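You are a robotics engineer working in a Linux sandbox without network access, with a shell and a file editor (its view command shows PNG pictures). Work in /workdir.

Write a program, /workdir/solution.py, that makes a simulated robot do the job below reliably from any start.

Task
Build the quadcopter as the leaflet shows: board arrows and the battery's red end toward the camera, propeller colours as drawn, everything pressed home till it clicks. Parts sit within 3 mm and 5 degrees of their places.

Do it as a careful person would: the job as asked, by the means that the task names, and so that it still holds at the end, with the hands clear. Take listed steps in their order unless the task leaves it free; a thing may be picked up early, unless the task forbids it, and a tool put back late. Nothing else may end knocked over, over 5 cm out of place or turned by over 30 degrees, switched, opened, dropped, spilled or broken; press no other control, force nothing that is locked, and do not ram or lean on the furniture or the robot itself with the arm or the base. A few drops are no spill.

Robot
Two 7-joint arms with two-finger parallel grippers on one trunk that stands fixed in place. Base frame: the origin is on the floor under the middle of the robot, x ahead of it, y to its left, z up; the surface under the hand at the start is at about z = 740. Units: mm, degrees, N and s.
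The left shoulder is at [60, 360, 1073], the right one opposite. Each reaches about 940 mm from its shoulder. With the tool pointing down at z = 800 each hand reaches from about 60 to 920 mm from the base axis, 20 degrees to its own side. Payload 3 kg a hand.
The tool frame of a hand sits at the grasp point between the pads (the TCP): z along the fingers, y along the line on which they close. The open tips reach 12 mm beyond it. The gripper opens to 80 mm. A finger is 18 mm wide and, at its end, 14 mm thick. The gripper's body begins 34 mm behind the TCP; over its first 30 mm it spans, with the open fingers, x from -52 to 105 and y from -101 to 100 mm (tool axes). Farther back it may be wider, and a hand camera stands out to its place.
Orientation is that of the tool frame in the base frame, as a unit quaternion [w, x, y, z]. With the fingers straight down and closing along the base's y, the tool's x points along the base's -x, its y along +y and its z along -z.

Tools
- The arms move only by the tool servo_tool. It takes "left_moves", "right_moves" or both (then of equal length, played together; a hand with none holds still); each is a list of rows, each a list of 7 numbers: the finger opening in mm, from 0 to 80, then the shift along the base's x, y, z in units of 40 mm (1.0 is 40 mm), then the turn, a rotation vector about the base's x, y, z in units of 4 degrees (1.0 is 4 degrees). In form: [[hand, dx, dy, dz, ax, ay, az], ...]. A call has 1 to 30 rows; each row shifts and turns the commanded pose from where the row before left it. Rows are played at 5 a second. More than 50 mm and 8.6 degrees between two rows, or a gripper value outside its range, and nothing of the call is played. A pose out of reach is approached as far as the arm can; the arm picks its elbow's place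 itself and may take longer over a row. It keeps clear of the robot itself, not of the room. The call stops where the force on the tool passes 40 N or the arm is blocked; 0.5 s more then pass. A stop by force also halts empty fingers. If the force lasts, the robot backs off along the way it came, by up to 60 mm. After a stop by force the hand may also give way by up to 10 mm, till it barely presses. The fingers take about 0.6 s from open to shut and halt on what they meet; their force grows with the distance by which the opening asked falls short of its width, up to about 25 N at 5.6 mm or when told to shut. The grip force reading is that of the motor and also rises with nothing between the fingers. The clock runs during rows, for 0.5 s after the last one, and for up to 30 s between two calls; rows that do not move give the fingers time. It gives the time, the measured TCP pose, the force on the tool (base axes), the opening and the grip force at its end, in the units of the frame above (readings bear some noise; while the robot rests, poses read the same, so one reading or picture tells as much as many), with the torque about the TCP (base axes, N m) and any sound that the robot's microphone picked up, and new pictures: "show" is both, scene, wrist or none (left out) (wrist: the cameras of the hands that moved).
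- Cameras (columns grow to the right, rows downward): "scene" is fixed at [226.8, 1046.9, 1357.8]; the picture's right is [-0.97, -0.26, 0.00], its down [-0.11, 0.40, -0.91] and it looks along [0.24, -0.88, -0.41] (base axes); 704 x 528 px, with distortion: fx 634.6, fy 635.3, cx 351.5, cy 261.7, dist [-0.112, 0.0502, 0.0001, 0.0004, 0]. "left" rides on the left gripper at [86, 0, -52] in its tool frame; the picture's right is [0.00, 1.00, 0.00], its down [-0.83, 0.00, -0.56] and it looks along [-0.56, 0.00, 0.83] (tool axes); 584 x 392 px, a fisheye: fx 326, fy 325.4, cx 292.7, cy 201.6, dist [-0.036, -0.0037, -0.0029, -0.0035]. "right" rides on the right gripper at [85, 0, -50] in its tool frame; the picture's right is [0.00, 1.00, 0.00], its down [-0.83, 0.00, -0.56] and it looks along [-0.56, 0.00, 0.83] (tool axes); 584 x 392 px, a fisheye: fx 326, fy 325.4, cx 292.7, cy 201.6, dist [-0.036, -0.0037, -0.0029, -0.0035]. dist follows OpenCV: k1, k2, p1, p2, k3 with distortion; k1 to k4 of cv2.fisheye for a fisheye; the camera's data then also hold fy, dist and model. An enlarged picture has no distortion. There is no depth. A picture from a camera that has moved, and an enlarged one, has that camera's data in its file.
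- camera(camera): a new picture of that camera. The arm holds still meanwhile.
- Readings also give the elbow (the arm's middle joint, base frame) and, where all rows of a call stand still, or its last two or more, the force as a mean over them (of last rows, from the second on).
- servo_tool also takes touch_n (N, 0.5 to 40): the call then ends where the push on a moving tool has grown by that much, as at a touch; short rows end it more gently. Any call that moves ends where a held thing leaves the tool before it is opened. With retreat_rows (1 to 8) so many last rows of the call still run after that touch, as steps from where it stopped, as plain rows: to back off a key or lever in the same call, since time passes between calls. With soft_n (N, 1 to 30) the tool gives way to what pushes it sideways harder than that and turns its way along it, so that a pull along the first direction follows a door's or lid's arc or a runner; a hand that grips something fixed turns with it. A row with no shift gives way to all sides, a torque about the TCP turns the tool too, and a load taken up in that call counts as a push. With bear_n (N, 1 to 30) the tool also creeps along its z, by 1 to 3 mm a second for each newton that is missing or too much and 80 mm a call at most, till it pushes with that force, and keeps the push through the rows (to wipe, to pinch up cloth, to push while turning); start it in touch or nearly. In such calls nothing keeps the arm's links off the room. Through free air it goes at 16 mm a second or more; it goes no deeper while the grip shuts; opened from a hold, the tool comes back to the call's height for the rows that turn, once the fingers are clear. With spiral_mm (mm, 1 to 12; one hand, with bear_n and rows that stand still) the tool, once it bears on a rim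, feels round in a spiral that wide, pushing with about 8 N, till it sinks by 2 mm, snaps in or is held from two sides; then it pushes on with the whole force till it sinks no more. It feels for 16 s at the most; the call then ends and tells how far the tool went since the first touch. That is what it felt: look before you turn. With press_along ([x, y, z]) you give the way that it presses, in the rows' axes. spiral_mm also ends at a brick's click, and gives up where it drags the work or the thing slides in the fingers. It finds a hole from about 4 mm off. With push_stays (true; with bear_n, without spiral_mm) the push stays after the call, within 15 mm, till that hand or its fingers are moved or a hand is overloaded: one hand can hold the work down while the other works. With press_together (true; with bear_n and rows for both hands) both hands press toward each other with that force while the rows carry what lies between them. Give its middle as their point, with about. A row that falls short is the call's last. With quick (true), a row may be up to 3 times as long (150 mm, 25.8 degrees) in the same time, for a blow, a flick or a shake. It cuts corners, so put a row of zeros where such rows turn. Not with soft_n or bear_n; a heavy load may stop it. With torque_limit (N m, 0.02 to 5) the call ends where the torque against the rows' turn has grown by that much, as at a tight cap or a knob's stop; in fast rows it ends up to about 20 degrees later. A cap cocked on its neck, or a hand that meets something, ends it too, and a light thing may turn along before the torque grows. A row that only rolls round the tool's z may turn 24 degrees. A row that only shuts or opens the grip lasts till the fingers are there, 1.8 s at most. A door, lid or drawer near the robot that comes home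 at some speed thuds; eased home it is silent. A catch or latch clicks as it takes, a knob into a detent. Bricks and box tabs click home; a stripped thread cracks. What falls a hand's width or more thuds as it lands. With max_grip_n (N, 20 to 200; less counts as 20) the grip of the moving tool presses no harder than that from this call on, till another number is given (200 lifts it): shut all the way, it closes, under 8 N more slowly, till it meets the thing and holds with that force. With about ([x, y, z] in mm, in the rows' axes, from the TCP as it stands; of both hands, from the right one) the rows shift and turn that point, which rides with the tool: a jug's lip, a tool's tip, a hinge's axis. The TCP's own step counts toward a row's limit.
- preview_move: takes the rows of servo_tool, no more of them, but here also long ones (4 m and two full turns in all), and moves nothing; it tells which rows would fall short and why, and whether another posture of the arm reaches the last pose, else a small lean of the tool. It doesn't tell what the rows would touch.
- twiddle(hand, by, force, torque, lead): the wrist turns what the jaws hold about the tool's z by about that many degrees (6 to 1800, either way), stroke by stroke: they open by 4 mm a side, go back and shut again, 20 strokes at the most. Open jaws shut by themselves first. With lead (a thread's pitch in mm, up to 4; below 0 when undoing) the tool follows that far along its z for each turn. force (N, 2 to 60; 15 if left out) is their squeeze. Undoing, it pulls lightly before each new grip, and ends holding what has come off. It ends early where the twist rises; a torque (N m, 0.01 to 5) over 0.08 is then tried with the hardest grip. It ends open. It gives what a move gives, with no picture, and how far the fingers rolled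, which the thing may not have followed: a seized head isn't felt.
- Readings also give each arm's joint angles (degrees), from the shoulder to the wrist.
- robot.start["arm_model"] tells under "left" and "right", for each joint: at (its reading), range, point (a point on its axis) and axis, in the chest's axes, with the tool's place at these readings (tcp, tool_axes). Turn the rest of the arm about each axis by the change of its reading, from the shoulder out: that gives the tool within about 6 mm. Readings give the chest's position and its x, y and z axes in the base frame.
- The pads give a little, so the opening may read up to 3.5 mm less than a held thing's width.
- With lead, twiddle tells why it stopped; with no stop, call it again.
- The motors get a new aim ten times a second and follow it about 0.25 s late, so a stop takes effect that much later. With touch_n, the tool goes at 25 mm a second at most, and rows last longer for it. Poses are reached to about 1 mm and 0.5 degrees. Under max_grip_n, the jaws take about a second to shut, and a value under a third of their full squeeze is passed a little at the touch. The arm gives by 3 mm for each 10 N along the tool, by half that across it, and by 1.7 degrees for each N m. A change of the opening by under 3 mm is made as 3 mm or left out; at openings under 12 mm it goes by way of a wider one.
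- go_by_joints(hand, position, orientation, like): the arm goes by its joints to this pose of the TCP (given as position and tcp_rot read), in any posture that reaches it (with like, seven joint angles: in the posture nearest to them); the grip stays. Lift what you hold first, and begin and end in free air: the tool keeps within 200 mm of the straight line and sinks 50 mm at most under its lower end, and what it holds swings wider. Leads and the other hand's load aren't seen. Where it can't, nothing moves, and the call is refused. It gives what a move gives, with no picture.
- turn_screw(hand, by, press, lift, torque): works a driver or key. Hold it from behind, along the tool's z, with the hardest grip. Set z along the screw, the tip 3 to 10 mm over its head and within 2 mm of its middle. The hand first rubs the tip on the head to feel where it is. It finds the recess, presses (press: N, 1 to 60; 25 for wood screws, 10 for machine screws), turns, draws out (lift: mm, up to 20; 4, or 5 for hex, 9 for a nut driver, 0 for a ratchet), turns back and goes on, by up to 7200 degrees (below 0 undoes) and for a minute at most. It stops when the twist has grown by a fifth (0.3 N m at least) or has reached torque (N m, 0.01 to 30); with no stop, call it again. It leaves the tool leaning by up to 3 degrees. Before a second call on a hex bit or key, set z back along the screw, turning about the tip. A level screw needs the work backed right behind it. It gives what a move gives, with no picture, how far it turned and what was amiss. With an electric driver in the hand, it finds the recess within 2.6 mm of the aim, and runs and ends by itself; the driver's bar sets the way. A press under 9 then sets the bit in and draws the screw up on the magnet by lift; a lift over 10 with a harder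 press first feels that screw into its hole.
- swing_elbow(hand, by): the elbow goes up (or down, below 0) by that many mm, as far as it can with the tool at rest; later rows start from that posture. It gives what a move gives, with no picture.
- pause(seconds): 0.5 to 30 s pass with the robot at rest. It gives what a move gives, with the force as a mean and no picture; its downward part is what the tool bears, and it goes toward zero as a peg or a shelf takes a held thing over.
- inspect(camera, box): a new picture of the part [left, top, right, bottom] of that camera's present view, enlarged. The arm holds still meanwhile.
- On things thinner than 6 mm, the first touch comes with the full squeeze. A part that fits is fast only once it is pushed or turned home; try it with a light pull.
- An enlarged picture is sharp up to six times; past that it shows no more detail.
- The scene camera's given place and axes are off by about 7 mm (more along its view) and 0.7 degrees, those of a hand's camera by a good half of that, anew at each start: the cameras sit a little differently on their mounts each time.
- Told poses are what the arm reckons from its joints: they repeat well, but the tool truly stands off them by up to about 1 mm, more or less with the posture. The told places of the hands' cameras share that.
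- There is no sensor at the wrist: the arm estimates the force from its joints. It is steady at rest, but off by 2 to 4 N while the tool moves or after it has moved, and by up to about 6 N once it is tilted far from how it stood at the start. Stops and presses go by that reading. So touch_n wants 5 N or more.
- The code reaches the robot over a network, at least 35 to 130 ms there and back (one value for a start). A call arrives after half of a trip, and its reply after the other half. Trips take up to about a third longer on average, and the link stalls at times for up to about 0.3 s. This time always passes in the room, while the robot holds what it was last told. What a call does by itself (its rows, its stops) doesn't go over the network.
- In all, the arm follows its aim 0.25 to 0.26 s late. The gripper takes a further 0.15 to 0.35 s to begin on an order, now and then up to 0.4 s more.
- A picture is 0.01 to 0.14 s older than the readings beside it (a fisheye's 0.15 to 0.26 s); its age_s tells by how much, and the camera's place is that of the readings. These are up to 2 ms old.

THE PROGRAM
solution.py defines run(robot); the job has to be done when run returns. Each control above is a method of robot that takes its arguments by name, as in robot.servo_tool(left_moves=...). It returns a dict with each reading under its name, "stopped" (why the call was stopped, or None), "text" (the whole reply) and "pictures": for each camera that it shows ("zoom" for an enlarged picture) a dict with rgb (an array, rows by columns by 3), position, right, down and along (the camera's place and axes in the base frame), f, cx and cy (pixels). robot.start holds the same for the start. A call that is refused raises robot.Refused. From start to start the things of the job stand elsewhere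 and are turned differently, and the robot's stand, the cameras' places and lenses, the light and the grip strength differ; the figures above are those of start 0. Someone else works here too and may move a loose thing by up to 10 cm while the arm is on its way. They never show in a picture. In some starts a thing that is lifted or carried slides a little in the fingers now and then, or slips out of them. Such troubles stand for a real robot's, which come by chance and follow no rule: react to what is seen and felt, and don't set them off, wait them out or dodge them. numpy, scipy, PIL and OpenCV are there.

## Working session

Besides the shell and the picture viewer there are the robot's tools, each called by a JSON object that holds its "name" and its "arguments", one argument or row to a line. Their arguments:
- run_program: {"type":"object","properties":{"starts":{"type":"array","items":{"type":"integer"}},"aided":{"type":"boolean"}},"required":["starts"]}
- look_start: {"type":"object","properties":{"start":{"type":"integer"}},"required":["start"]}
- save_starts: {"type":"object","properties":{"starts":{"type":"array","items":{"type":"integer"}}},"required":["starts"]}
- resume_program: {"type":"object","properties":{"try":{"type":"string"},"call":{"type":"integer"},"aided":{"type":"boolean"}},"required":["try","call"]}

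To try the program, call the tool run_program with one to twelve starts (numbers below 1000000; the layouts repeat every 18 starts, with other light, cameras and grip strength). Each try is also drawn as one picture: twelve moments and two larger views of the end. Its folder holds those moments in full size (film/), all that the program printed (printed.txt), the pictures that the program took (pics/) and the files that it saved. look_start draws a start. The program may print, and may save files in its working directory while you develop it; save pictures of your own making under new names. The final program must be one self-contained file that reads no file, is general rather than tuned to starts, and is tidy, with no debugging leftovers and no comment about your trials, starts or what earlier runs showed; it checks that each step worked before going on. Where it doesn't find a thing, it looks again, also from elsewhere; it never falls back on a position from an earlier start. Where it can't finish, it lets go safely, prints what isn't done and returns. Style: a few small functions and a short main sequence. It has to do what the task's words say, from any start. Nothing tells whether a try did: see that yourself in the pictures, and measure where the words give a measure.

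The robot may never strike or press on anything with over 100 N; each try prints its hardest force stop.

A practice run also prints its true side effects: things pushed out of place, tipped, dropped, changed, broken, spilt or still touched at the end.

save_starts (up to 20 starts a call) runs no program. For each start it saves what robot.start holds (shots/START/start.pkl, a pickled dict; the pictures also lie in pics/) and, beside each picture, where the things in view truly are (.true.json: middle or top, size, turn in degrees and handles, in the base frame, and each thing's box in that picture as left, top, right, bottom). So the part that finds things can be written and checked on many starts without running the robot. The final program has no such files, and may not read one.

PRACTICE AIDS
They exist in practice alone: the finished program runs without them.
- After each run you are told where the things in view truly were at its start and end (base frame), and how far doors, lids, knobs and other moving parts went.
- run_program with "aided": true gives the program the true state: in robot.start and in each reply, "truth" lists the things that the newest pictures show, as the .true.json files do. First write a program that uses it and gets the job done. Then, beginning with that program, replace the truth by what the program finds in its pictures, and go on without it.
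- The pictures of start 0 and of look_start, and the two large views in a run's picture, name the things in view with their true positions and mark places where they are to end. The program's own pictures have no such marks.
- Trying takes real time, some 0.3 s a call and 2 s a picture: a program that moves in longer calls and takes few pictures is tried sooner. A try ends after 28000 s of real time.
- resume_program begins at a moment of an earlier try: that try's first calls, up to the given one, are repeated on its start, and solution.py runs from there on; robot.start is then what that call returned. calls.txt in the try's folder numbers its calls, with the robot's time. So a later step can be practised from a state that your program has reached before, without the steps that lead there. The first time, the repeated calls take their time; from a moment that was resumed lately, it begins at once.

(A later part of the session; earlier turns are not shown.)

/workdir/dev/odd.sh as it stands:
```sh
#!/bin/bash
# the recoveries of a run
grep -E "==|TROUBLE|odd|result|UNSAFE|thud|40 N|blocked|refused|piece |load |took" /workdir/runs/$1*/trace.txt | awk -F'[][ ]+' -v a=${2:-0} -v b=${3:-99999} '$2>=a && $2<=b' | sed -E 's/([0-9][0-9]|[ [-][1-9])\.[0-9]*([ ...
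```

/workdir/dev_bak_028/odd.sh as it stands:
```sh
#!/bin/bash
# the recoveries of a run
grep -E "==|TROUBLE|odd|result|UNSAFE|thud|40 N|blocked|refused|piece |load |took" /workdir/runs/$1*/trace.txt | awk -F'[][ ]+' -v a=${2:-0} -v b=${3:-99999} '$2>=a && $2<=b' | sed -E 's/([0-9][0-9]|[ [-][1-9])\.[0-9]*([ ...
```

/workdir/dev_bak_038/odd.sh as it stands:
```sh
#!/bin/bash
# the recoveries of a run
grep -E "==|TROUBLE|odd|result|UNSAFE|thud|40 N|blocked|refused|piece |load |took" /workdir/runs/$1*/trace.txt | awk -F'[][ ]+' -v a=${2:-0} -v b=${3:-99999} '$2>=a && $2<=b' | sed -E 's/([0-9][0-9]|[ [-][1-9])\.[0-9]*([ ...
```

{"name": "run_program", "arguments": {
  "starts": [1009,1015,1016,1017,1024,1013,1011,1020,1022,1018]
}}

```text
start 1009: the program ran to its end; ended at 899 s after 560 calls; force stops 0; side effects: none; picture: runs/038_start1009/film.png
truly, at the start (base frame, mm): quadcopter frame middle [684.0, -27.0, 760.0], turned -84.0 degrees; green motor board middle [503.0, -122.0, 745.0], turned 130.0 degrees; purple flight board middle [822.0, -188.0, 745.0], turned -145.0 degrees; black camera middle [567.0, -215.0, 751.0], turned -2.0 degrees; yellow flight battery middle [645.0, 138.0, 750.0], turned 107.0 degrees; red canopy middle [688.0, -399.0, 755.0], turned 84.0 degrees; white aerial middle [869.0, 12.0, 747.0], turned 129.0 degrees; quadcopter motor middle [565.0, -333.0, 754.0], turned 94.0 degrees; quadcopter motor middle [750.0, 115.0, 754.0], turned 21.0 degrees; quadcopter motor middle [510.0, -25.0, 754.0], turned -99.0 degrees; quadcopter motor middle [861.0, 117.0, 754.0], turned 112.0 degrees; orange propeller middle [683.0, -229.0, 768.0], turned -86.0 degrees; orange propeller middle [626.0, 332.0, 768.0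], turned -81.0 degrees; blue propeller middle [738.0, -229.0, 768.0], turned -87.0 degrees; blue propeller middle [679.0, 346.0, 768.0], turned -78.0 degrees; short peg board middle [710.0, -229.0, 755.0], turned -90.0 degrees
truly, at the end (base frame, mm): quadcopter frame middle [686.0, -32.0, 760.0], turned -85.0 degrees; green motor board middle [690.0, -66.0, 761.0], turned -85.0 degrees; purple flight board middle [689.0, -66.0, 771.0], turned -85.0 degrees; black camera middle [694.0, -117.0, 767.0], turned -85.0 degrees; yellow flight battery middle [684.0, 4.0, 767.0], turned -85.0 degrees; red canopy middle [689.0, -66.0, 772.0], turned 95.0 degrees; white aerial middle [679.0, 55.0, 793.0], turned 129.0 degrees; quadcopter motor middle [775.0, -104.0, 771.0], turned 143.0 degrees; quadcopter motor middle [611.0, -117.0, 771.0], turned 8.0 degrees; quadcopter motor middle [599.0, 32.0, 771.0], turned -105.0 degrees; quadcopter motor middle [762.0, 46.0, 771.0], turned 78.0 degrees; orange propeller middle [775.0, -104.0, 781.0], turned -85.0 degrees; orange propeller middle [599.0, 32.0, 781.0], turned -85.0 degrees; blue propeller middle [762.0, 46.0, 781.0], turned -145.0 degrees; blue propeller middle [611.0, -117.0, 781.0], turned -85.0 degrees; blue receiver box middle [649.0, 471.0, 748.0], turned 8.0 degrees
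The quadcopter is built.
cpu 107

start 1015: the program ran to its end; ended at 1676 s after 849 calls; force stops 2, the hardest at 40 N; side effects: none; picture: runs/038_start1015/film.png
truly, at the start (base frame, mm): quadcopter frame middle [611.0, 116.0, 760.0], turned 167.0 degrees; green motor board middle [452.0, -18.0, 745.0], turned 57.0 degrees; purple flight board middle [416.0, -89.0, 745.0], turned 112.0 degrees; black camera middle [804.0, -101.0, 751.0], turned 58.0 degrees; yellow flight battery middle [523.0, 303.0, 750.0], turned 169.0 degrees; red canopy middle [599.0, -303.0, 755.0], turned -21.0 degrees; white aerial middle [775.0, 187.0, 747.0], turned -11.0 degrees; quadcopter motor middle [398.0, 118.0, 754.0], turned 39.0 degrees; quadcopter motor middle [391.0, 278.0, 754.0], turned 152.0 degrees; quadcopter motor middle [526.0, -331.0, 754.0], turned -64.0 degrees; quadcopter motor middle [447.0, 283.0, 754.0], turned -134.0 degrees; orange propeller middle [525.0, -104.0, 768.0], turned -85.0 degrees; orange propeller middle [630.0, 375.0, 768.0], turned -108.0 degrees; blue propeller middle [580.0, -103.0, 768.0], turned -86.0 degrees; blue propeller middle [684.0, 363.0, 768.0], turned -105.0 degrees; short peg board middle [553.0, -103.0, 755.0], turned -89.0 degrees
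truly, at the end (base frame, mm): quadcopter frame middle [607.0, 117.0, 760.0], turned 167.0 degrees; green motor board middle [574.0, 125.0, 761.0], turned 167.0 degrees; purple flight board middle [574.0, 125.0, 771.0], turned 167.0 degrees; black camera middle [524.0, 137.0, 767.0], turned 167.0 degrees; yellow flight battery middle [641.0, 109.0, 767.0], turned 166.0 degrees; red canopy middle [574.0, 125.0, 772.0], turned 167.0 degrees; white aerial middle [709.0, -61.0, 747.0], turned 34.0 degrees; quadcopter motor middle [511.0, 55.0, 771.0], turned 30.0 degrees; quadcopter motor middle [549.0, 215.0, 771.0], turned 98.0 degrees; quadcopter motor middle [657.0, 21.0, 771.0], turned -53.0 degrees; quadcopter motor middle [695.0, 180.0, 771.0], turned -161.0 degrees; orange propeller middle [525.0, -104.0, 768.0], turned -85.0 degrees; orange propeller middle [630.0, 375.0, 768.0], turned -108.0 degrees; blue propeller middle [580.0, -103.0, 768.0], turned -86.0 degrees; blue propeller middle [684.0, 363.0, 768.0], turned -105.0 degrees; blue receiver box middle [549.0, 521.0, 748.0], turned 8.0 degrees
Trouble: the frame has moved
Trouble: the frame has moved
Trouble: the frame has moved
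Trouble: the frame has moved
Trouble: the frame has moved
Trouble: the frame has moved
Trouble: the frame has moved
Trouble: the frame has moved
Trouble: the frame has moved
Trouble: the frame has moved
Trouble: the frame has moved
Trouble: the frame has moved
Trouble: the frame has moved
Trouble: the frame has moved
Trouble: the frame has moved
Trouble: the frame has moved
Trouble: the frame has moved
Trouble: the frame has moved
Trouble: the frame has moved
Trouble: the frame has moved
Trouble: the frame has moved
Not done: aerial not fitted, orange propeller not fitted, blue propeller not fitted, orange propeller not fitted, blue propeller not fitted
cpu 174

start 1016: the program ran to its end; ended at 917 s after 570 calls; force stops 0; side effects: none; picture: runs/038_start1016/film.png
truly, at the start (base frame, mm): quadcopter frame middle [654.0, 85.0, 760.0], turned 29.0 degrees; green motor board middle [558.0, -126.0, 745.0], turned -147.0 degrees; purple flight board middle [847.0, -27.0, 745.0], turned 47.0 degrees; black camera middle [486.0, -2.0, 751.0], turned 153.0 degrees; yellow flight battery middle [865.0, 375.0, 750.0], turned 165.0 degrees; red canopy middle [688.0, -256.0, 755.0], turned -126.0 degrees; white aerial middle [816.0, 143.0, 747.0], turned -75.0 degrees; quadcopter motor middle [511.0, -346.0, 754.0], turned 101.0 degrees; quadcopter motor middle [611.0, 262.0, 754.0], turned -1.0 degrees; quadcopter motor middle [569.0, -192.0, 754.0], turned 171.0 degrees; quadcopter motor middle [483.0, 87.0, 754.0], turned 147.0 degrees; orange propeller middle [672.0, -131.0, 768.0], turned -81.0 degrees; orange propeller middle [620.0, 365.0, 768.0], turned -92.0 degrees; blue propeller middle [727.0, -127.0, 768.0], turned -82.0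 degrees; blue propeller middle [675.0, 367.0, 768.0], turned -89.0 degrees; long peg board middle [675.0, 367.0, 755.0], turned -87.0 degrees
truly, at the end (base frame, mm): quadcopter frame middle [659.0, 86.0, 760.0], turned 29.0 degrees; green motor board middle [688.0, 102.0, 761.0], turned 29.0 degrees; purple flight board middle [688.0, 102.0, 771.0], turned 29.0 degrees; black camera middle [733.0, 128.0, 767.0], turned 29.0 degrees; yellow flight battery middle [628.0, 68.0, 767.0], turned 29.0 degrees; red canopy middle [688.0, 102.0, 772.0], turned -150.0 degrees; white aerial middle [583.0, 43.0, 793.0], turned 74.0 degrees; quadcopter motor middle [768.0, 53.0, 771.0], turned -130.0 degrees; quadcopter motor middle [637.0, -21.0, 771.0], turned -12.0 degrees; quadcopter motor middle [687.0, 196.0, 771.0], turned -154.0 degrees; quadcopter motor middle [556.0, 122.0, 771.0], turned 143.0 degrees; orange propeller middle [637.0, -21.0, 781.0], turned -151.0 degrees; orange propeller middle [687.0, 196.0, 781.0], turned -151.0 degrees; blue propeller middle [556.0, 122.0, 781.0], turned -150.0 degrees; blue propeller middle [768.0, 53.0, 781.0], turned -151.0 degrees
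The quadcopter is built.
cpu 117

start 1017: the program ran to its end; ended at 1671 s after 846 calls; force stops 0; side effects: none; picture: runs/038_start1017/film.png
truly, at the start (base frame, mm): quadcopter frame middle [498.0, -87.0, 760.0], turned 92.0 degrees; green motor board middle [372.0, -268.0, 745.0], turned 153.0 degrees; purple flight board middle [387.0, -464.0, 745.0], turned -134.0 degrees; black camera middle [694.0, -391.0, 751.0], turned -141.0 degrees; yellow flight battery middle [452.0, 80.0, 750.0], turned -6.0 degrees; red canopy middle [560.0, -514.0, 755.0], turned 85.0 degrees; white aerial middle [719.0, 31.0, 747.0], turned -92.0 degrees; quadcopter motor middle [323.0, -196.0, 754.0], turned 174.0 degrees; quadcopter motor middle [415.0, 298.0, 755.0], turned 173.0 degrees; quadcopter motor middle [332.0, -55.0, 754.0], turned 13.0 degrees; quadcopter motor middle [322.0, -6.0, 754.0], turned 87.0 degrees; orange propeller middle [506.0, -306.0, 768.0], turned -73.0 degrees; orange propeller middle [578.0, 212.0, 768.0], turned -91.0 degrees; blue propeller middle [560.0, -294.0, 768.0], turned -74.0 degrees; blue propeller middle [633.0, 216.0, 768.0], turned -88.0 degrees; short peg board middle [533.0, -300.0, 755.0], turned -77.0 degrees
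truly, at the end (base frame, mm): quadcopter frame middle [496.0, -89.0, 760.0], turned 90.0 degrees; purple flight board middle [496.0, -55.0, 771.0], turned 90.0 degrees; black camera middle [496.0, -4.0, 767.0], turned 90.0 degrees; yellow flight battery middle [496.0, -125.0, 767.0], turned 90.0 degrees; red canopy middle [496.0, -55.0, 772.0], turned 90.0 degrees; white aerial middle [497.0, -176.0, 793.0], turned -155.0 degrees; quadcopter motor middle [415.0, -161.0, 771.0], turned -177.0 degrees; quadcopter motor middle [579.0, -160.0, 771.0], turned 4.0 degrees; quadcopter motor middle [578.0, -10.0, 771.0], turned 38.0 degrees; quadcopter motor middle [414.0, -11.0, 771.0], turned 69.0 degrees; orange propeller middle [579.0, -160.0, 781.0], turned 91.0 degrees; orange propeller middle [414.0, -11.0, 781.0], turned -90.0 degrees; blue propeller middle [415.0, -161.0, 781.0], turned 91.0 degrees; blue propeller middle [578.0, -10.0, 781.0], turned -90.0 degrees; blue receiver box middle [499.0, 371.0, 748.0], turned 8.0 degrees; brown mailer right inner wall middle [449.0, 481.0, 741.0], turned to -0.0 degrees (shut 90.0, open 0.0)
truly, parts that move: brown mailer right inner wall turns from 90 (shut) to 0 (open) degrees: -0 at the start, -0 to -0 on the way, -0 at the end
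Trouble: the hand was stopped on its way
Trouble: the orange propeller is not in its seat
Trouble: the orange propeller is out of sight or reach
The quadcopter is built.
cpu 387

start 1024: the program ran to its end; ended at 870 s after 549 calls; force stops 0; side effects: none; picture: runs/038_start1024/film.png
truly, at the start (base frame, mm): quadcopter frame middle [682.0, 68.0, 760.0], turned -80.0 degrees; green motor board middle [757.0, -278.0, 745.0], turned 124.0 degrees; purple flight board middle [434.0, 178.0, 745.0], turned 102.0 degrees; black camera middle [498.0, 1.0, 751.0], turned -141.0 degrees; yellow flight battery middle [702.0, 372.0, 750.0], turned 63.0 degrees; red canopy middle [457.0, -183.0, 755.0], turned 122.0 degrees; white aerial middle [497.0, 137.0, 747.0], turned 3.0 degrees; quadcopter motor middle [455.0, 240.0, 754.0], turned 30.0 degrees; quadcopter motor middle [565.0, 263.0, 754.0], turned 157.0 degrees; quadcopter motor middle [539.0, 192.0, 754.0], turned -177.0 degrees; quadcopter motor middle [436.0, 25.0, 754.0], turned 157.0 degrees; orange propeller middle [611.0, -140.0, 768.0], turned -80.0 degrees; orange propeller middle [492.0, 377.0, 768.0], turned -99.0 degrees; blue propeller middle [665.0, -134.0, 768.0], turned -81.0 degrees; blue propeller middle [547.0, 373.0, 768.0], turned -96.0 degrees; short peg board middle [638.0, -137.0, 755.0], turned -84.0 degrees
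truly, at the end (base frame, mm): quadcopter frame middle [680.0, 69.0, 760.0], turned -79.0 degrees; purple flight board middle [687.0, 36.0, 771.0], turned -79.0 degrees; black camera middle [696.0, -14.0, 767.0], turned -78.0 degrees; yellow flight battery middle [673.0, 104.0, 767.0], turned -79.0 degrees; red canopy middle [687.0, 36.0, 772.0], turned -79.0 degrees; white aerial middle [664.0, 155.0, 793.0], turned -105.0 degrees; quadcopter motor middle [776.0, 7.0, 771.0], turned -110.0 degrees; quadcopter motor middle [747.0, 155.0, 771.0], turned 170.0 degrees; quadcopter motor middle [586.0, 124.0, 771.0], turned -163.0 degrees; quadcopter motor middle [615.0, -24.0, 771.0], turned 150.0 degrees; orange propeller middle [586.0, 124.0, 781.0], turned -80.0 degrees; orange propeller middle [776.0, 7.0, 781.0], turned -39.0 degrees; blue propeller middle [615.0, -24.0, 781.0], turned -80.0 degrees; blue propeller middle [747.0, 155.0, 781.0], turned -59.0 degrees; long peg board middle [547.0, 373.0, 755.0], turned -94.0 degrees; blue receiver box middle [549.0, 521.0, 748.0], turned 8.0 degrees
Trouble: the motor has moved
The quadcopter is built.
cpu 119

start 1013: the program ran to its end; ended at 778 s after 533 calls; force stops 0; side effects: none; picture: runs/038_start1013/film.png
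truly, at the start (base frame, mm): quadcopter frame middle [641.0, -48.0, 760.0], turned -95.0 degrees; green motor board middle [609.0, -198.0, 745.0], turned 26.0 degrees; purple flight board middle [624.0, -288.0, 745.0], turned -14.0 degrees; black camera middle [795.0, -62.0, 751.0], turned 28.0 degrees; yellow flight battery middle [554.0, 125.0, 750.0], turned 2.0 degrees; red canopy middle [794.0, -174.0, 755.0], turned -83.0 degrees; white aerial middle [532.0, 252.0, 747.0], turned 114.0 degrees; quadcopter motor middle [496.0, 24.0, 754.0], turned 77.0 degrees; quadcopter motor middle [696.0, 115.0, 754.0], turned 147.0 degrees; quadcopter motor middle [546.0, -246.0, 754.0], turned 174.0 degrees; quadcopter motor middle [487.0, -26.0, 754.0], turned 13.0 degrees; orange propeller middle [705.0, -311.0, 768.0], turned -86.0 degrees; orange propeller middle [679.0, 238.0, 768.0], turned -107.0 degrees; blue propeller middle [760.0, -311.0, 768.0], turned -87.0 degrees; blue propeller middle [733.0, 227.0, 768.0], turned -104.0 degrees; blue receiver box middle [649.0, 371.0, 748.0], turned 8.0 degrees
truly, at the end (base frame, mm): quadcopter frame middle [643.0, -49.0, 760.0], turned -96.0 degrees; green motor board middle [639.0, -83.0, 761.0], turned -97.0 degrees; purple flight board middle [639.0, -83.0, 771.0], turned -96.0 degrees; black camera middle [633.0, -134.0, 767.0], turned -96.0 degrees; yellow flight battery middle [647.0, -14.0, 767.0], turned -97.0 degrees; red canopy middle [639.0, -83.0, 772.0], turned -96.0 degrees; white aerial middle [652.0, 37.0, 793.0], turned 68.0 degrees; quadcopter motor middle [715.0, -137.0, 771.0], turned 52.0 degrees; quadcopter motor middle [732.0, 12.0, 771.0], turned 143.0 degrees; quadcopter motor middle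 [552.0, -119.0, 771.0], turned 179.0 degrees; quadcopter motor middle [569.0, 31.0, 771.0], turned 8.0 degrees; orange propeller middle [715.0, -137.0, 781.0], turned -96.0 degrees; orange propeller middle [569.0, 31.0, 781.0], turned -96.0 degrees; blue propeller middle [552.0, -119.0, 781.0], turned -97.0 degrees; blue propeller middle [732.0, 12.0, 781.0], turned -96.0 degrees; brown mailer right front ear middle [521.0, 550.0, 741.0], turned to -0.0 degrees (shut 90.0, open 0.0)
truly, parts that move: brown mailer right front ear turns from 90 (shut) to 0 (open) degrees: -0 at the start, -0 to -0 on the way, -0 at the end
Trouble: the camera has moved
The quadcopter is built.
cpu 110

start 1011: the program ran to its end; ended at 828 s after 545 calls; force stops 0; side effects: none; picture: runs/038_start1011/film.png
truly, at the start (base frame, mm): quadcopter frame middle [631.0, -82.0, 760.0], turned -5.0 degrees; green motor board middle [401.0, -476.0, 745.0], turned 125.0 degrees; purple flight board middle [442.0, -256.0, 745.0], turned 72.0 degrees; black camera middle [463.0, -339.0, 751.0], turned -132.0 degrees; yellow flight battery middle [461.0, 91.0, 750.0], turned 78.0 degrees; red canopy middle [445.0, -93.0, 755.0], turned -77.0 degrees; white aerial middle [407.0, 288.0, 747.0], turned 76.0 degrees; quadcopter motor middle [353.0, -80.0, 754.0], turned 70.0 degrees; quadcopter motor middle [460.0, -20.0, 754.0], turned 28.0 degrees; quadcopter motor middle [481.0, -170.0, 754.0], turned -160.0 degrees; quadcopter motor middle [685.0, 61.0, 754.0], turned 112.0 degrees; orange propeller middle [583.0, -278.0, 768.0], turned -84.0 degrees; orange propeller middle [576.0, 229.0, 768.0], turned -132.0 degrees; blue propeller middle [638.0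, -277.0, 768.0], turned -85.0 degrees; blue propeller middle [620.0, 196.0, 768.0], turned -129.0 degrees; long peg board middle [620.0, 196.0, 755.0], turned -127.0 degrees
truly, at the end (base frame, mm): quadcopter frame middle [627.0, -78.0, 760.0], turned -5.0 degrees; purple flight board middle [661.0, -81.0, 771.0], turned -5.0 degrees; black camera middle [712.0, -86.0, 767.0], turned -5.0 degrees; yellow flight battery middle [591.0, -75.0, 767.0], turned -5.0 degrees; red canopy middle [661.0, -81.0, 772.0], turned -5.0 degrees; white aerial middle [540.0, -71.0, 793.0], turned 82.0 degrees; quadcopter motor middle [713.0, -3.0, 771.0], turned 164.0 degrees; quadcopter motor middle [563.0, 10.0, 771.0], turned 27.0 degrees; quadcopter motor middle [698.0, -167.0, 771.0], turned 137.0 degrees; quadcopter motor middle [549.0, -154.0, 771.0], turned 72.0 degrees; orange propeller middle [549.0, -154.0, 781.0], turned 175.0 degrees; orange propeller middle [713.0, -3.0, 781.0], turned -45.0 degrees; blue propeller middle [698.0, -167.0, 781.0], turned 175.0 degrees; blue propeller middle [563.0, 10.0, 781.0], turned -5.0 degrees; blue receiver box middle [499.0, 371.0, 748.0], turned 8.0 degrees; brown mailer right inner wall middle [449.0, 481.0, 741.0], turned to -0.0 degrees (shut 90.0, open 0.0)
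truly, parts that move: brown mailer right inner wall turns from 90 (shut) to 0 (open) degrees: -0 at the start, -0 to -0 on the way, -0 at the end
The quadcopter is built.
cpu 113

start 1020: the program ran to its end; ended at 920 s after 593 calls; force stops 0; side effects: none; picture: runs/038_start1020/film.png
truly, at the start (base frame, mm): quadcopter frame middle [619.0, 44.0, 760.0], turned -90.0 degrees; green motor board middle [787.0, 47.0, 745.0], turned -38.0 degrees; purple flight board middle [435.0, -254.0, 745.0], turned -71.0 degrees; black camera middle [475.0, -93.0, 751.0], turned 33.0 degrees; yellow flight battery middle [634.0, 193.0, 750.0], turned 5.0 degrees; red canopy middle [711.0, -299.0, 755.0], turned 109.0 degrees; white aerial middle [763.0, 46.0, 752.0], turned 107.0 degrees; quadcopter motor middle [489.0, -332.0, 754.0], turned 0.0 degrees; quadcopter motor middle [798.0, 158.0, 754.0], turned 87.0 degrees; quadcopter motor middle [484.0, 68.0, 754.0], turned 118.0 degrees; quadcopter motor middle [556.0, 213.0, 754.0], turned -121.0 degrees; orange propeller middle [546.0, -166.0, 768.0], turned -95.0 degrees; orange propeller middle [660.0, 311.0, 768.0], turned -99.0 degrees; blue propeller middle [600.0, -175.0, 768.0], turned -96.0 degrees; blue propeller middle [715.0, 307.0, 768.0], turned -96.0 degrees; short peg board middle [573.0, -171.0, 755.0], turned -99.0 degrees
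truly, at the end (base frame, mm): quadcopter frame middle [613.0, 49.0, 760.0], turned -90.0 degrees; black camera middle [614.0, -36.0, 767.0], turned -89.0 degrees; yellow flight battery middle [613.0, 85.0, 767.0], turned -90.0 degrees; red canopy middle [613.0, 15.0, 772.0], turned 90.0 degrees; white aerial middle [612.0, 136.0, 793.0], turned -75.0 degrees; quadcopter motor middle [532.0, -30.0, 771.0], turned 30.0 degrees; quadcopter motor middle [696.0, -29.0, 771.0], turned 31.0 degrees; quadcopter motor middle [531.0, 120.0, 771.0], turned 107.0 degrees; quadcopter motor middle [695.0, 121.0, 771.0], turned -137.0 degrees; orange propeller middle [696.0, -29.0, 781.0], turned -90.0 degrees; orange propeller middle [531.0, 120.0, 781.0], turned -90.0 degrees; blue propeller middle [532.0, -30.0, 781.0], turned -90.0 degrees; blue propeller middle [695.0, 121.0, 781.0], turned -90.0 degrees; blue receiver box middle [599.0, 471.0, 748.0], turned 8.0 degrees
Trouble: the aerial has moved
The quadcopter is built.
cpu 125

start 1022: the program ran to its end; ended at 932 s after 596 calls; force stops 0; side effects: none; picture: runs/038_start1022/film.png
truly, at the start (base frame, mm): quadcopter frame middle [633.0, -55.0, 760.0], turned 171.0 degrees; green motor board middle [515.0, -237.0, 745.0], turned 29.0 degrees; purple flight board middle [562.0, -525.0, 745.0], turned 0.0 degrees; black camera middle [554.0, -301.0, 751.0], turned -165.0 degrees; yellow flight battery middle [807.0, -127.0, 750.0], turned 148.0 degrees; red canopy middle [569.0, -384.0, 755.0], turned 165.0 degrees; white aerial middle [865.0, 185.0, 754.0], turned 37.0 degrees; quadcopter motor middle [587.0, -229.0, 754.0], turned 135.0 degrees; quadcopter motor middle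 [600.0, 217.0, 754.0], turned -42.0 degrees; quadcopter motor middle [643.0, -244.0, 754.0], turned 2.0 degrees; quadcopter motor middle [801.0, 52.0, 754.0], turned 165.0 degrees; orange propeller middle [709.0, -317.0, 768.0], turned -94.0 degrees; orange propeller middle [724.0, 236.0, 768.0], turned -109.0 degrees; blue propeller middle [764.0, -324.0, 768.0], turned -95.0 degrees; blue propeller middle [778.0, 222.0, 768.0], turned -106.0 degrees; long peg board middle [778.0, 222.0, 755.0], turned -104.0 degrees
truly, at the end (base frame, mm): quadcopter frame middle [628.0, -50.0, 760.0], turned 169.0 degrees; purple flight board middle [594.0, -43.0, 771.0], turned 169.0 degrees; black camera middle [544.0, -34.0, 767.0], turned 169.0 degrees; yellow flight battery middle [663.0, -56.0, 767.0], turned 169.0 degrees; red canopy middle [594.0, -43.0, 772.0], turned 170.0 degrees; white aerial middle [713.0, -66.0, 793.0], turned 136.0 degrees; quadcopter motor middle [535.0, -115.0, 771.0], turned 145.0 degrees; quadcopter motor middle [565.0, 46.0, 771.0], turned -60.0 degrees; quadcopter motor middle [713.0, 17.0, 771.0], turned 10.0 degrees; quadcopter motor middle [682.0, -144.0, 771.0], turned 147.0 degrees; orange propeller middle [535.0, -115.0, 781.0], turned -11.0 degrees; orange propeller middle [713.0, 17.0, 781.0], turned -11.0 degrees; blue propeller middle [565.0, 46.0, 781.0], turned -11.0 degrees; blue propeller middle [682.0, -144.0, 781.0], turned 170.0 degrees; brown mailer right front ear middle [521.0, 550.0, 741.0], turned to -0.0 degrees (shut 90.0, open 0.0); brown mailer right inner wall middle [599.0, 481.0, 741.0], turned to -0.0 degrees (shut 90.0, open 0.0)
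truly, parts that move: brown mailer right front ear turns from 90 (shut) to 0 (open) degrees: -0 at the start, -0 to -0 on the way, -0 at the end; brown mailer right inner wall turns from 90 (shut) to 0 (open) degrees: -0 at the start, -0 to -0 on the way, -0 at the end
Trouble: something is in the way of the fingers
Trouble: something is in the way of the fingers
The quadcopter is built.
cpu 146

start 1018: the program ran to its end; ended at 911 s after 561 calls; force stops 0; side effects: none; picture: runs/038_start1018/film.png
truly, at the start (base frame, mm): quadcopter frame middle [526.0, 41.0, 760.0], turned 77.0 degrees; green motor board middle [648.0, -153.0, 745.0], turned -7.0 degrees; purple flight board middle [571.0, -304.0, 745.0], turned -31.0 degrees; black camera middle [358.0, -303.0, 751.0], turned -40.0 degrees; yellow flight battery middle [431.0, 278.0, 750.0], turned -70.0 degrees; red canopy middle [670.0, -260.0, 755.0], turned -26.0 degrees; white aerial middle [713.0, 121.0, 747.0], turned 98.0 degrees; quadcopter motor middle [371.0, -185.0, 754.0], turned -120.0 degrees; quadcopter motor middle [351.0, -83.0, 754.0], turned 69.0 degrees; quadcopter motor middle [420.0, -259.0, 754.0], turned 27.0 degrees; quadcopter motor middle [361.0, 21.0, 754.0], turned -74.0 degrees; orange propeller middle [503.0, -200.0, 768.0], turned -83.0 degrees; orange propeller middle [536.0, 265.0, 768.0], turned -102.0 degrees; blue propeller middle [558.0, -198.0, 768.0], turned -84.0 degrees; blue propeller middle [591.0, 259.0, 768.0], turned -99.0 degrees; short peg board middle [530.0, -199.0, 755.0], turned -87.0 degrees
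truly, at the end (base frame, mm): quadcopter frame middle [522.0, 35.0, 760.0], turned 77.0 degrees; green motor board middle [530.0, 68.0, 761.0], turned 77.0 degrees; purple flight board middle [529.0, 68.0, 771.0], turned 77.0 degrees; black camera middle [541.0, 118.0, 767.0], turned 76.0 degrees; yellow flight battery middle [514.0, 1.0, 767.0], turned 77.0 degrees; red canopy middle [529.0, 68.0, 772.0], turned 77.0 degrees; white aerial middle [502.0, -50.0, 793.0], turned 52.0 degrees; quadcopter motor middle [460.0, 131.0, 771.0], turned -150.0 degrees; quadcopter motor middle [586.0, -52.0, 771.0], turned 90.0 degrees; quadcopter motor middle [426.0, -16.0, 771.0], turned 96.0 degrees; quadcopter motor middle [620.0, 94.0, 771.0], turned -102.0 degrees; orange propeller middle [586.0, -52.0, 781.0], turned -103.0 degrees; orange propeller middle [460.0, 131.0, 781.0], turned -103.0 degrees; blue propeller middle [620.0, 94.0, 781.0], turned -102.0 degrees; blue propeller middle [426.0, -16.0, 781.0], turned -103.0 degrees; blue receiver box middle [499.0, 471.0, 748.0], turned 8.0 degrees
The quadcopter is built.
cpu 108
```

```bash
cd /workdir/dev; ls; wc -l p*.py; ./odd.sh 038_start1015 | head -60
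```

```text
X7.pkl
a.py
b1.py
b2.py
b3.py
b4.py
ba.py
brief.sh
c1.py
core.py
det.sh
devlog.py
e1.py
e10.py
e11.py
e12.py
e2.py
e3.py
e4.py
e5.py
e6.py
e7.py
e8.py
e9.py
ed.py
fake.py
frame.pkl
gmap.py
kin.py
lg.py
lst.py
map0.py
mk.sh
mkfinal.sh
mont.py
multi.py
odd.py
odd.sh
old
ortho.py
p0_head.py
p1_geometry.py
p2_models.py
p3_vision.py
p4_arm.py
p5_room.py
p6_plan.py
p7_skills.py
p8_main.py
plans.py
res.sh
show.py
sq.sh
st.py
t1.py
t2.py
t3.py
t4.py
t5.py
t6.py
t7.py
t8.py
t9.py
xlib.py
   25 p0_head.py
  127 p1_geometry.py
  129 p2_models.py
  300 p3_vision.py
  224 p4_arm.py
  128 p5_room.py
  226 p6_plan.py
  446 p7_skills.py
   49 p8_main.py
   22 plans.py
 1676 total
[68] == green board 16 left [452 -17 755 -122 0. 0.01] [577 125 771 -14 0. 0. ]
[71] piece green board 1 [-1 0.1 -0.22 0.02 -0.07 0.02]
[76] took 36 38.0
[78] load green board 0.87 [0.25 0.27 0.31 0.29 -0.03 -0.01]
[83] load green board 0.86 [0.03 -0.01 0. 0. -0.11 -0.02]
[101] l {} d [0.05 -0.81 1] miss [-0.15 0.17 -0.8 ] F [-0.6 -0.7 1 ] w 9 ['stopped in row 2 (left hand): the force on the tool passed its limit at 40 
[103] result green board clicked False 0 0
[104] == purple board 15 left [416 -88 753 -67 0. 0. ] [578 123 779 -13 -0.07 0. ]
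[106] piece purple board 1 [-1 1 0.01 0.02 -0.01 -0.01]
[111] took 37 38.0
[113] load purple board 0.84 [0.42 -0.35 -0.16 -0.01 -0.01 -0.05]
[116] load purple board 0.81 [0.07 -0.02 0.04 0.04 -0.08 -0.02]
[132] result purple board clicked True 0 0
[132] == camera 12 right [800 -105 760 58 -12 -0.02] [534 133 776 166 -11 0.02]
[135] piece camera 1 [0.54 1 0.03 -0.99 0.06 0.04]
[142] took 18 19.0
[144] load camera 0.95 [0.08 0.49 0.1 -1 0.57 -0.06]
[147] load camera 0.87 [0.3 0. -0.15 -0.16 0.04 -0.06]
[166] result camera clicked True 0 0
[166] == battery 12 left [523 303 761 -11 12 -0.02] [641 107 778 -14 11 0.2 ]
[169] piece battery 1 [-0.64 0.55 -0.09 0.07 0.01 -0.04]
[176] took 25 26.0
[178] load battery 0.96 [-0.24 0.71 -0.43 0.76 0.02 -0.12]
[183] load battery 1 [0.12 0.02 0.07 -0.03 -0.14 0.06]
[202] result battery clicked True 0 0
[202] == canopy 18 right [599 -303 759 -20 -0. 0.06] [574 123 775 166 -0.12 -0.05]
[205] piece canopy 1 [0.82 -1 0.1 -0.62 -0.1 -0.05]
[212] took 50 51.0
[215] load canopy 0.99 [-0.04 -0.76 0.34 -0.27 0.02 -0.07]
[219] load canopy 0.99 [0.03 -0. 0.02 0.01 -0.01 -0.02]
[240] result canopy clicked True 0 0
[240] == motor 0 right [398 117 759 95 0. -0.01] [508 57 776 85 -0.38 -0.16]
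[242] piece motor 0.93 [-1 2 0.38 14 -0.05 0.12]
[247] took 26 28.0
[249] load motor 0.87 [-1 0.02 -0.37 0.01 -0.03 0.57]
[253] load motor 0.86 [0.01 0.13 -0.07 0.07 0.1 0.08]
[270] result motor clicked True 0 0
[270] == motor 9 right [526 -330 761 75 12 -0.03] [654 20 778 85 11 -0.14]
[272] piece motor 0.99 [-0.93 3 -0.13 9 -0.06 0.06]
[277] took 26 28.0
[279] load motor 0.91 [-1 0.6 -0.42 -0.18 -0.52 0.43]
[284] load motor 0.93 [-0.01 -0.01 0.05 -0.21 -0.01 0.05]
[304] result motor clicked True 0 0
[304] == motor 10 left [447 282 761 -45 12 0.06] [696 179 777 -74 11 -0.14]
[307] piece motor 1 [0.64 -1 -0.57 10 -0.02 -0.14]
[314] took 26 28.0
[316] load motor 0.95 [0.17 -0.55 0.03 -0.65 -0.31 -0.33]
[319] load motor 0.99 [-0.02 0.01 0.01 -0.24 0.05 0.01]
[336] result motor clicked True 0 0
[336] == motor 16 left [391 278 761 -19 12 -0.04] [549 212 777 -73 11 -0.16]
[338] piece motor 1 [0.78 -0.78 -0.51 -15 -0.21 0.01]
[343] took 26 28.0
[345] load motor 0.93 [0.51 -0.3 -0.35 0. -0.6 -0.11]
[348] load motor 0.98 [0. -0.06 -0. -0.01 -0. -0.16]
[365] result motor clicked True 0 0
[365] == relay aerial 172 left [774 189 759 -26 -12 -4] [411 30 760 -116 -12 -4] lean 0 0
[367] piece aerial 0.99 [0.1 2 1 0.27 -0.07 0.15]
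[374] took 69 70.0
[376] load aerial 0.9 [-0.08 -0.51 1 0.38 -2 -0.35]
[379] == aerial 114 right [385 42 756 153 40 -0.11] [691 88 820 86 -45 0.13]
```

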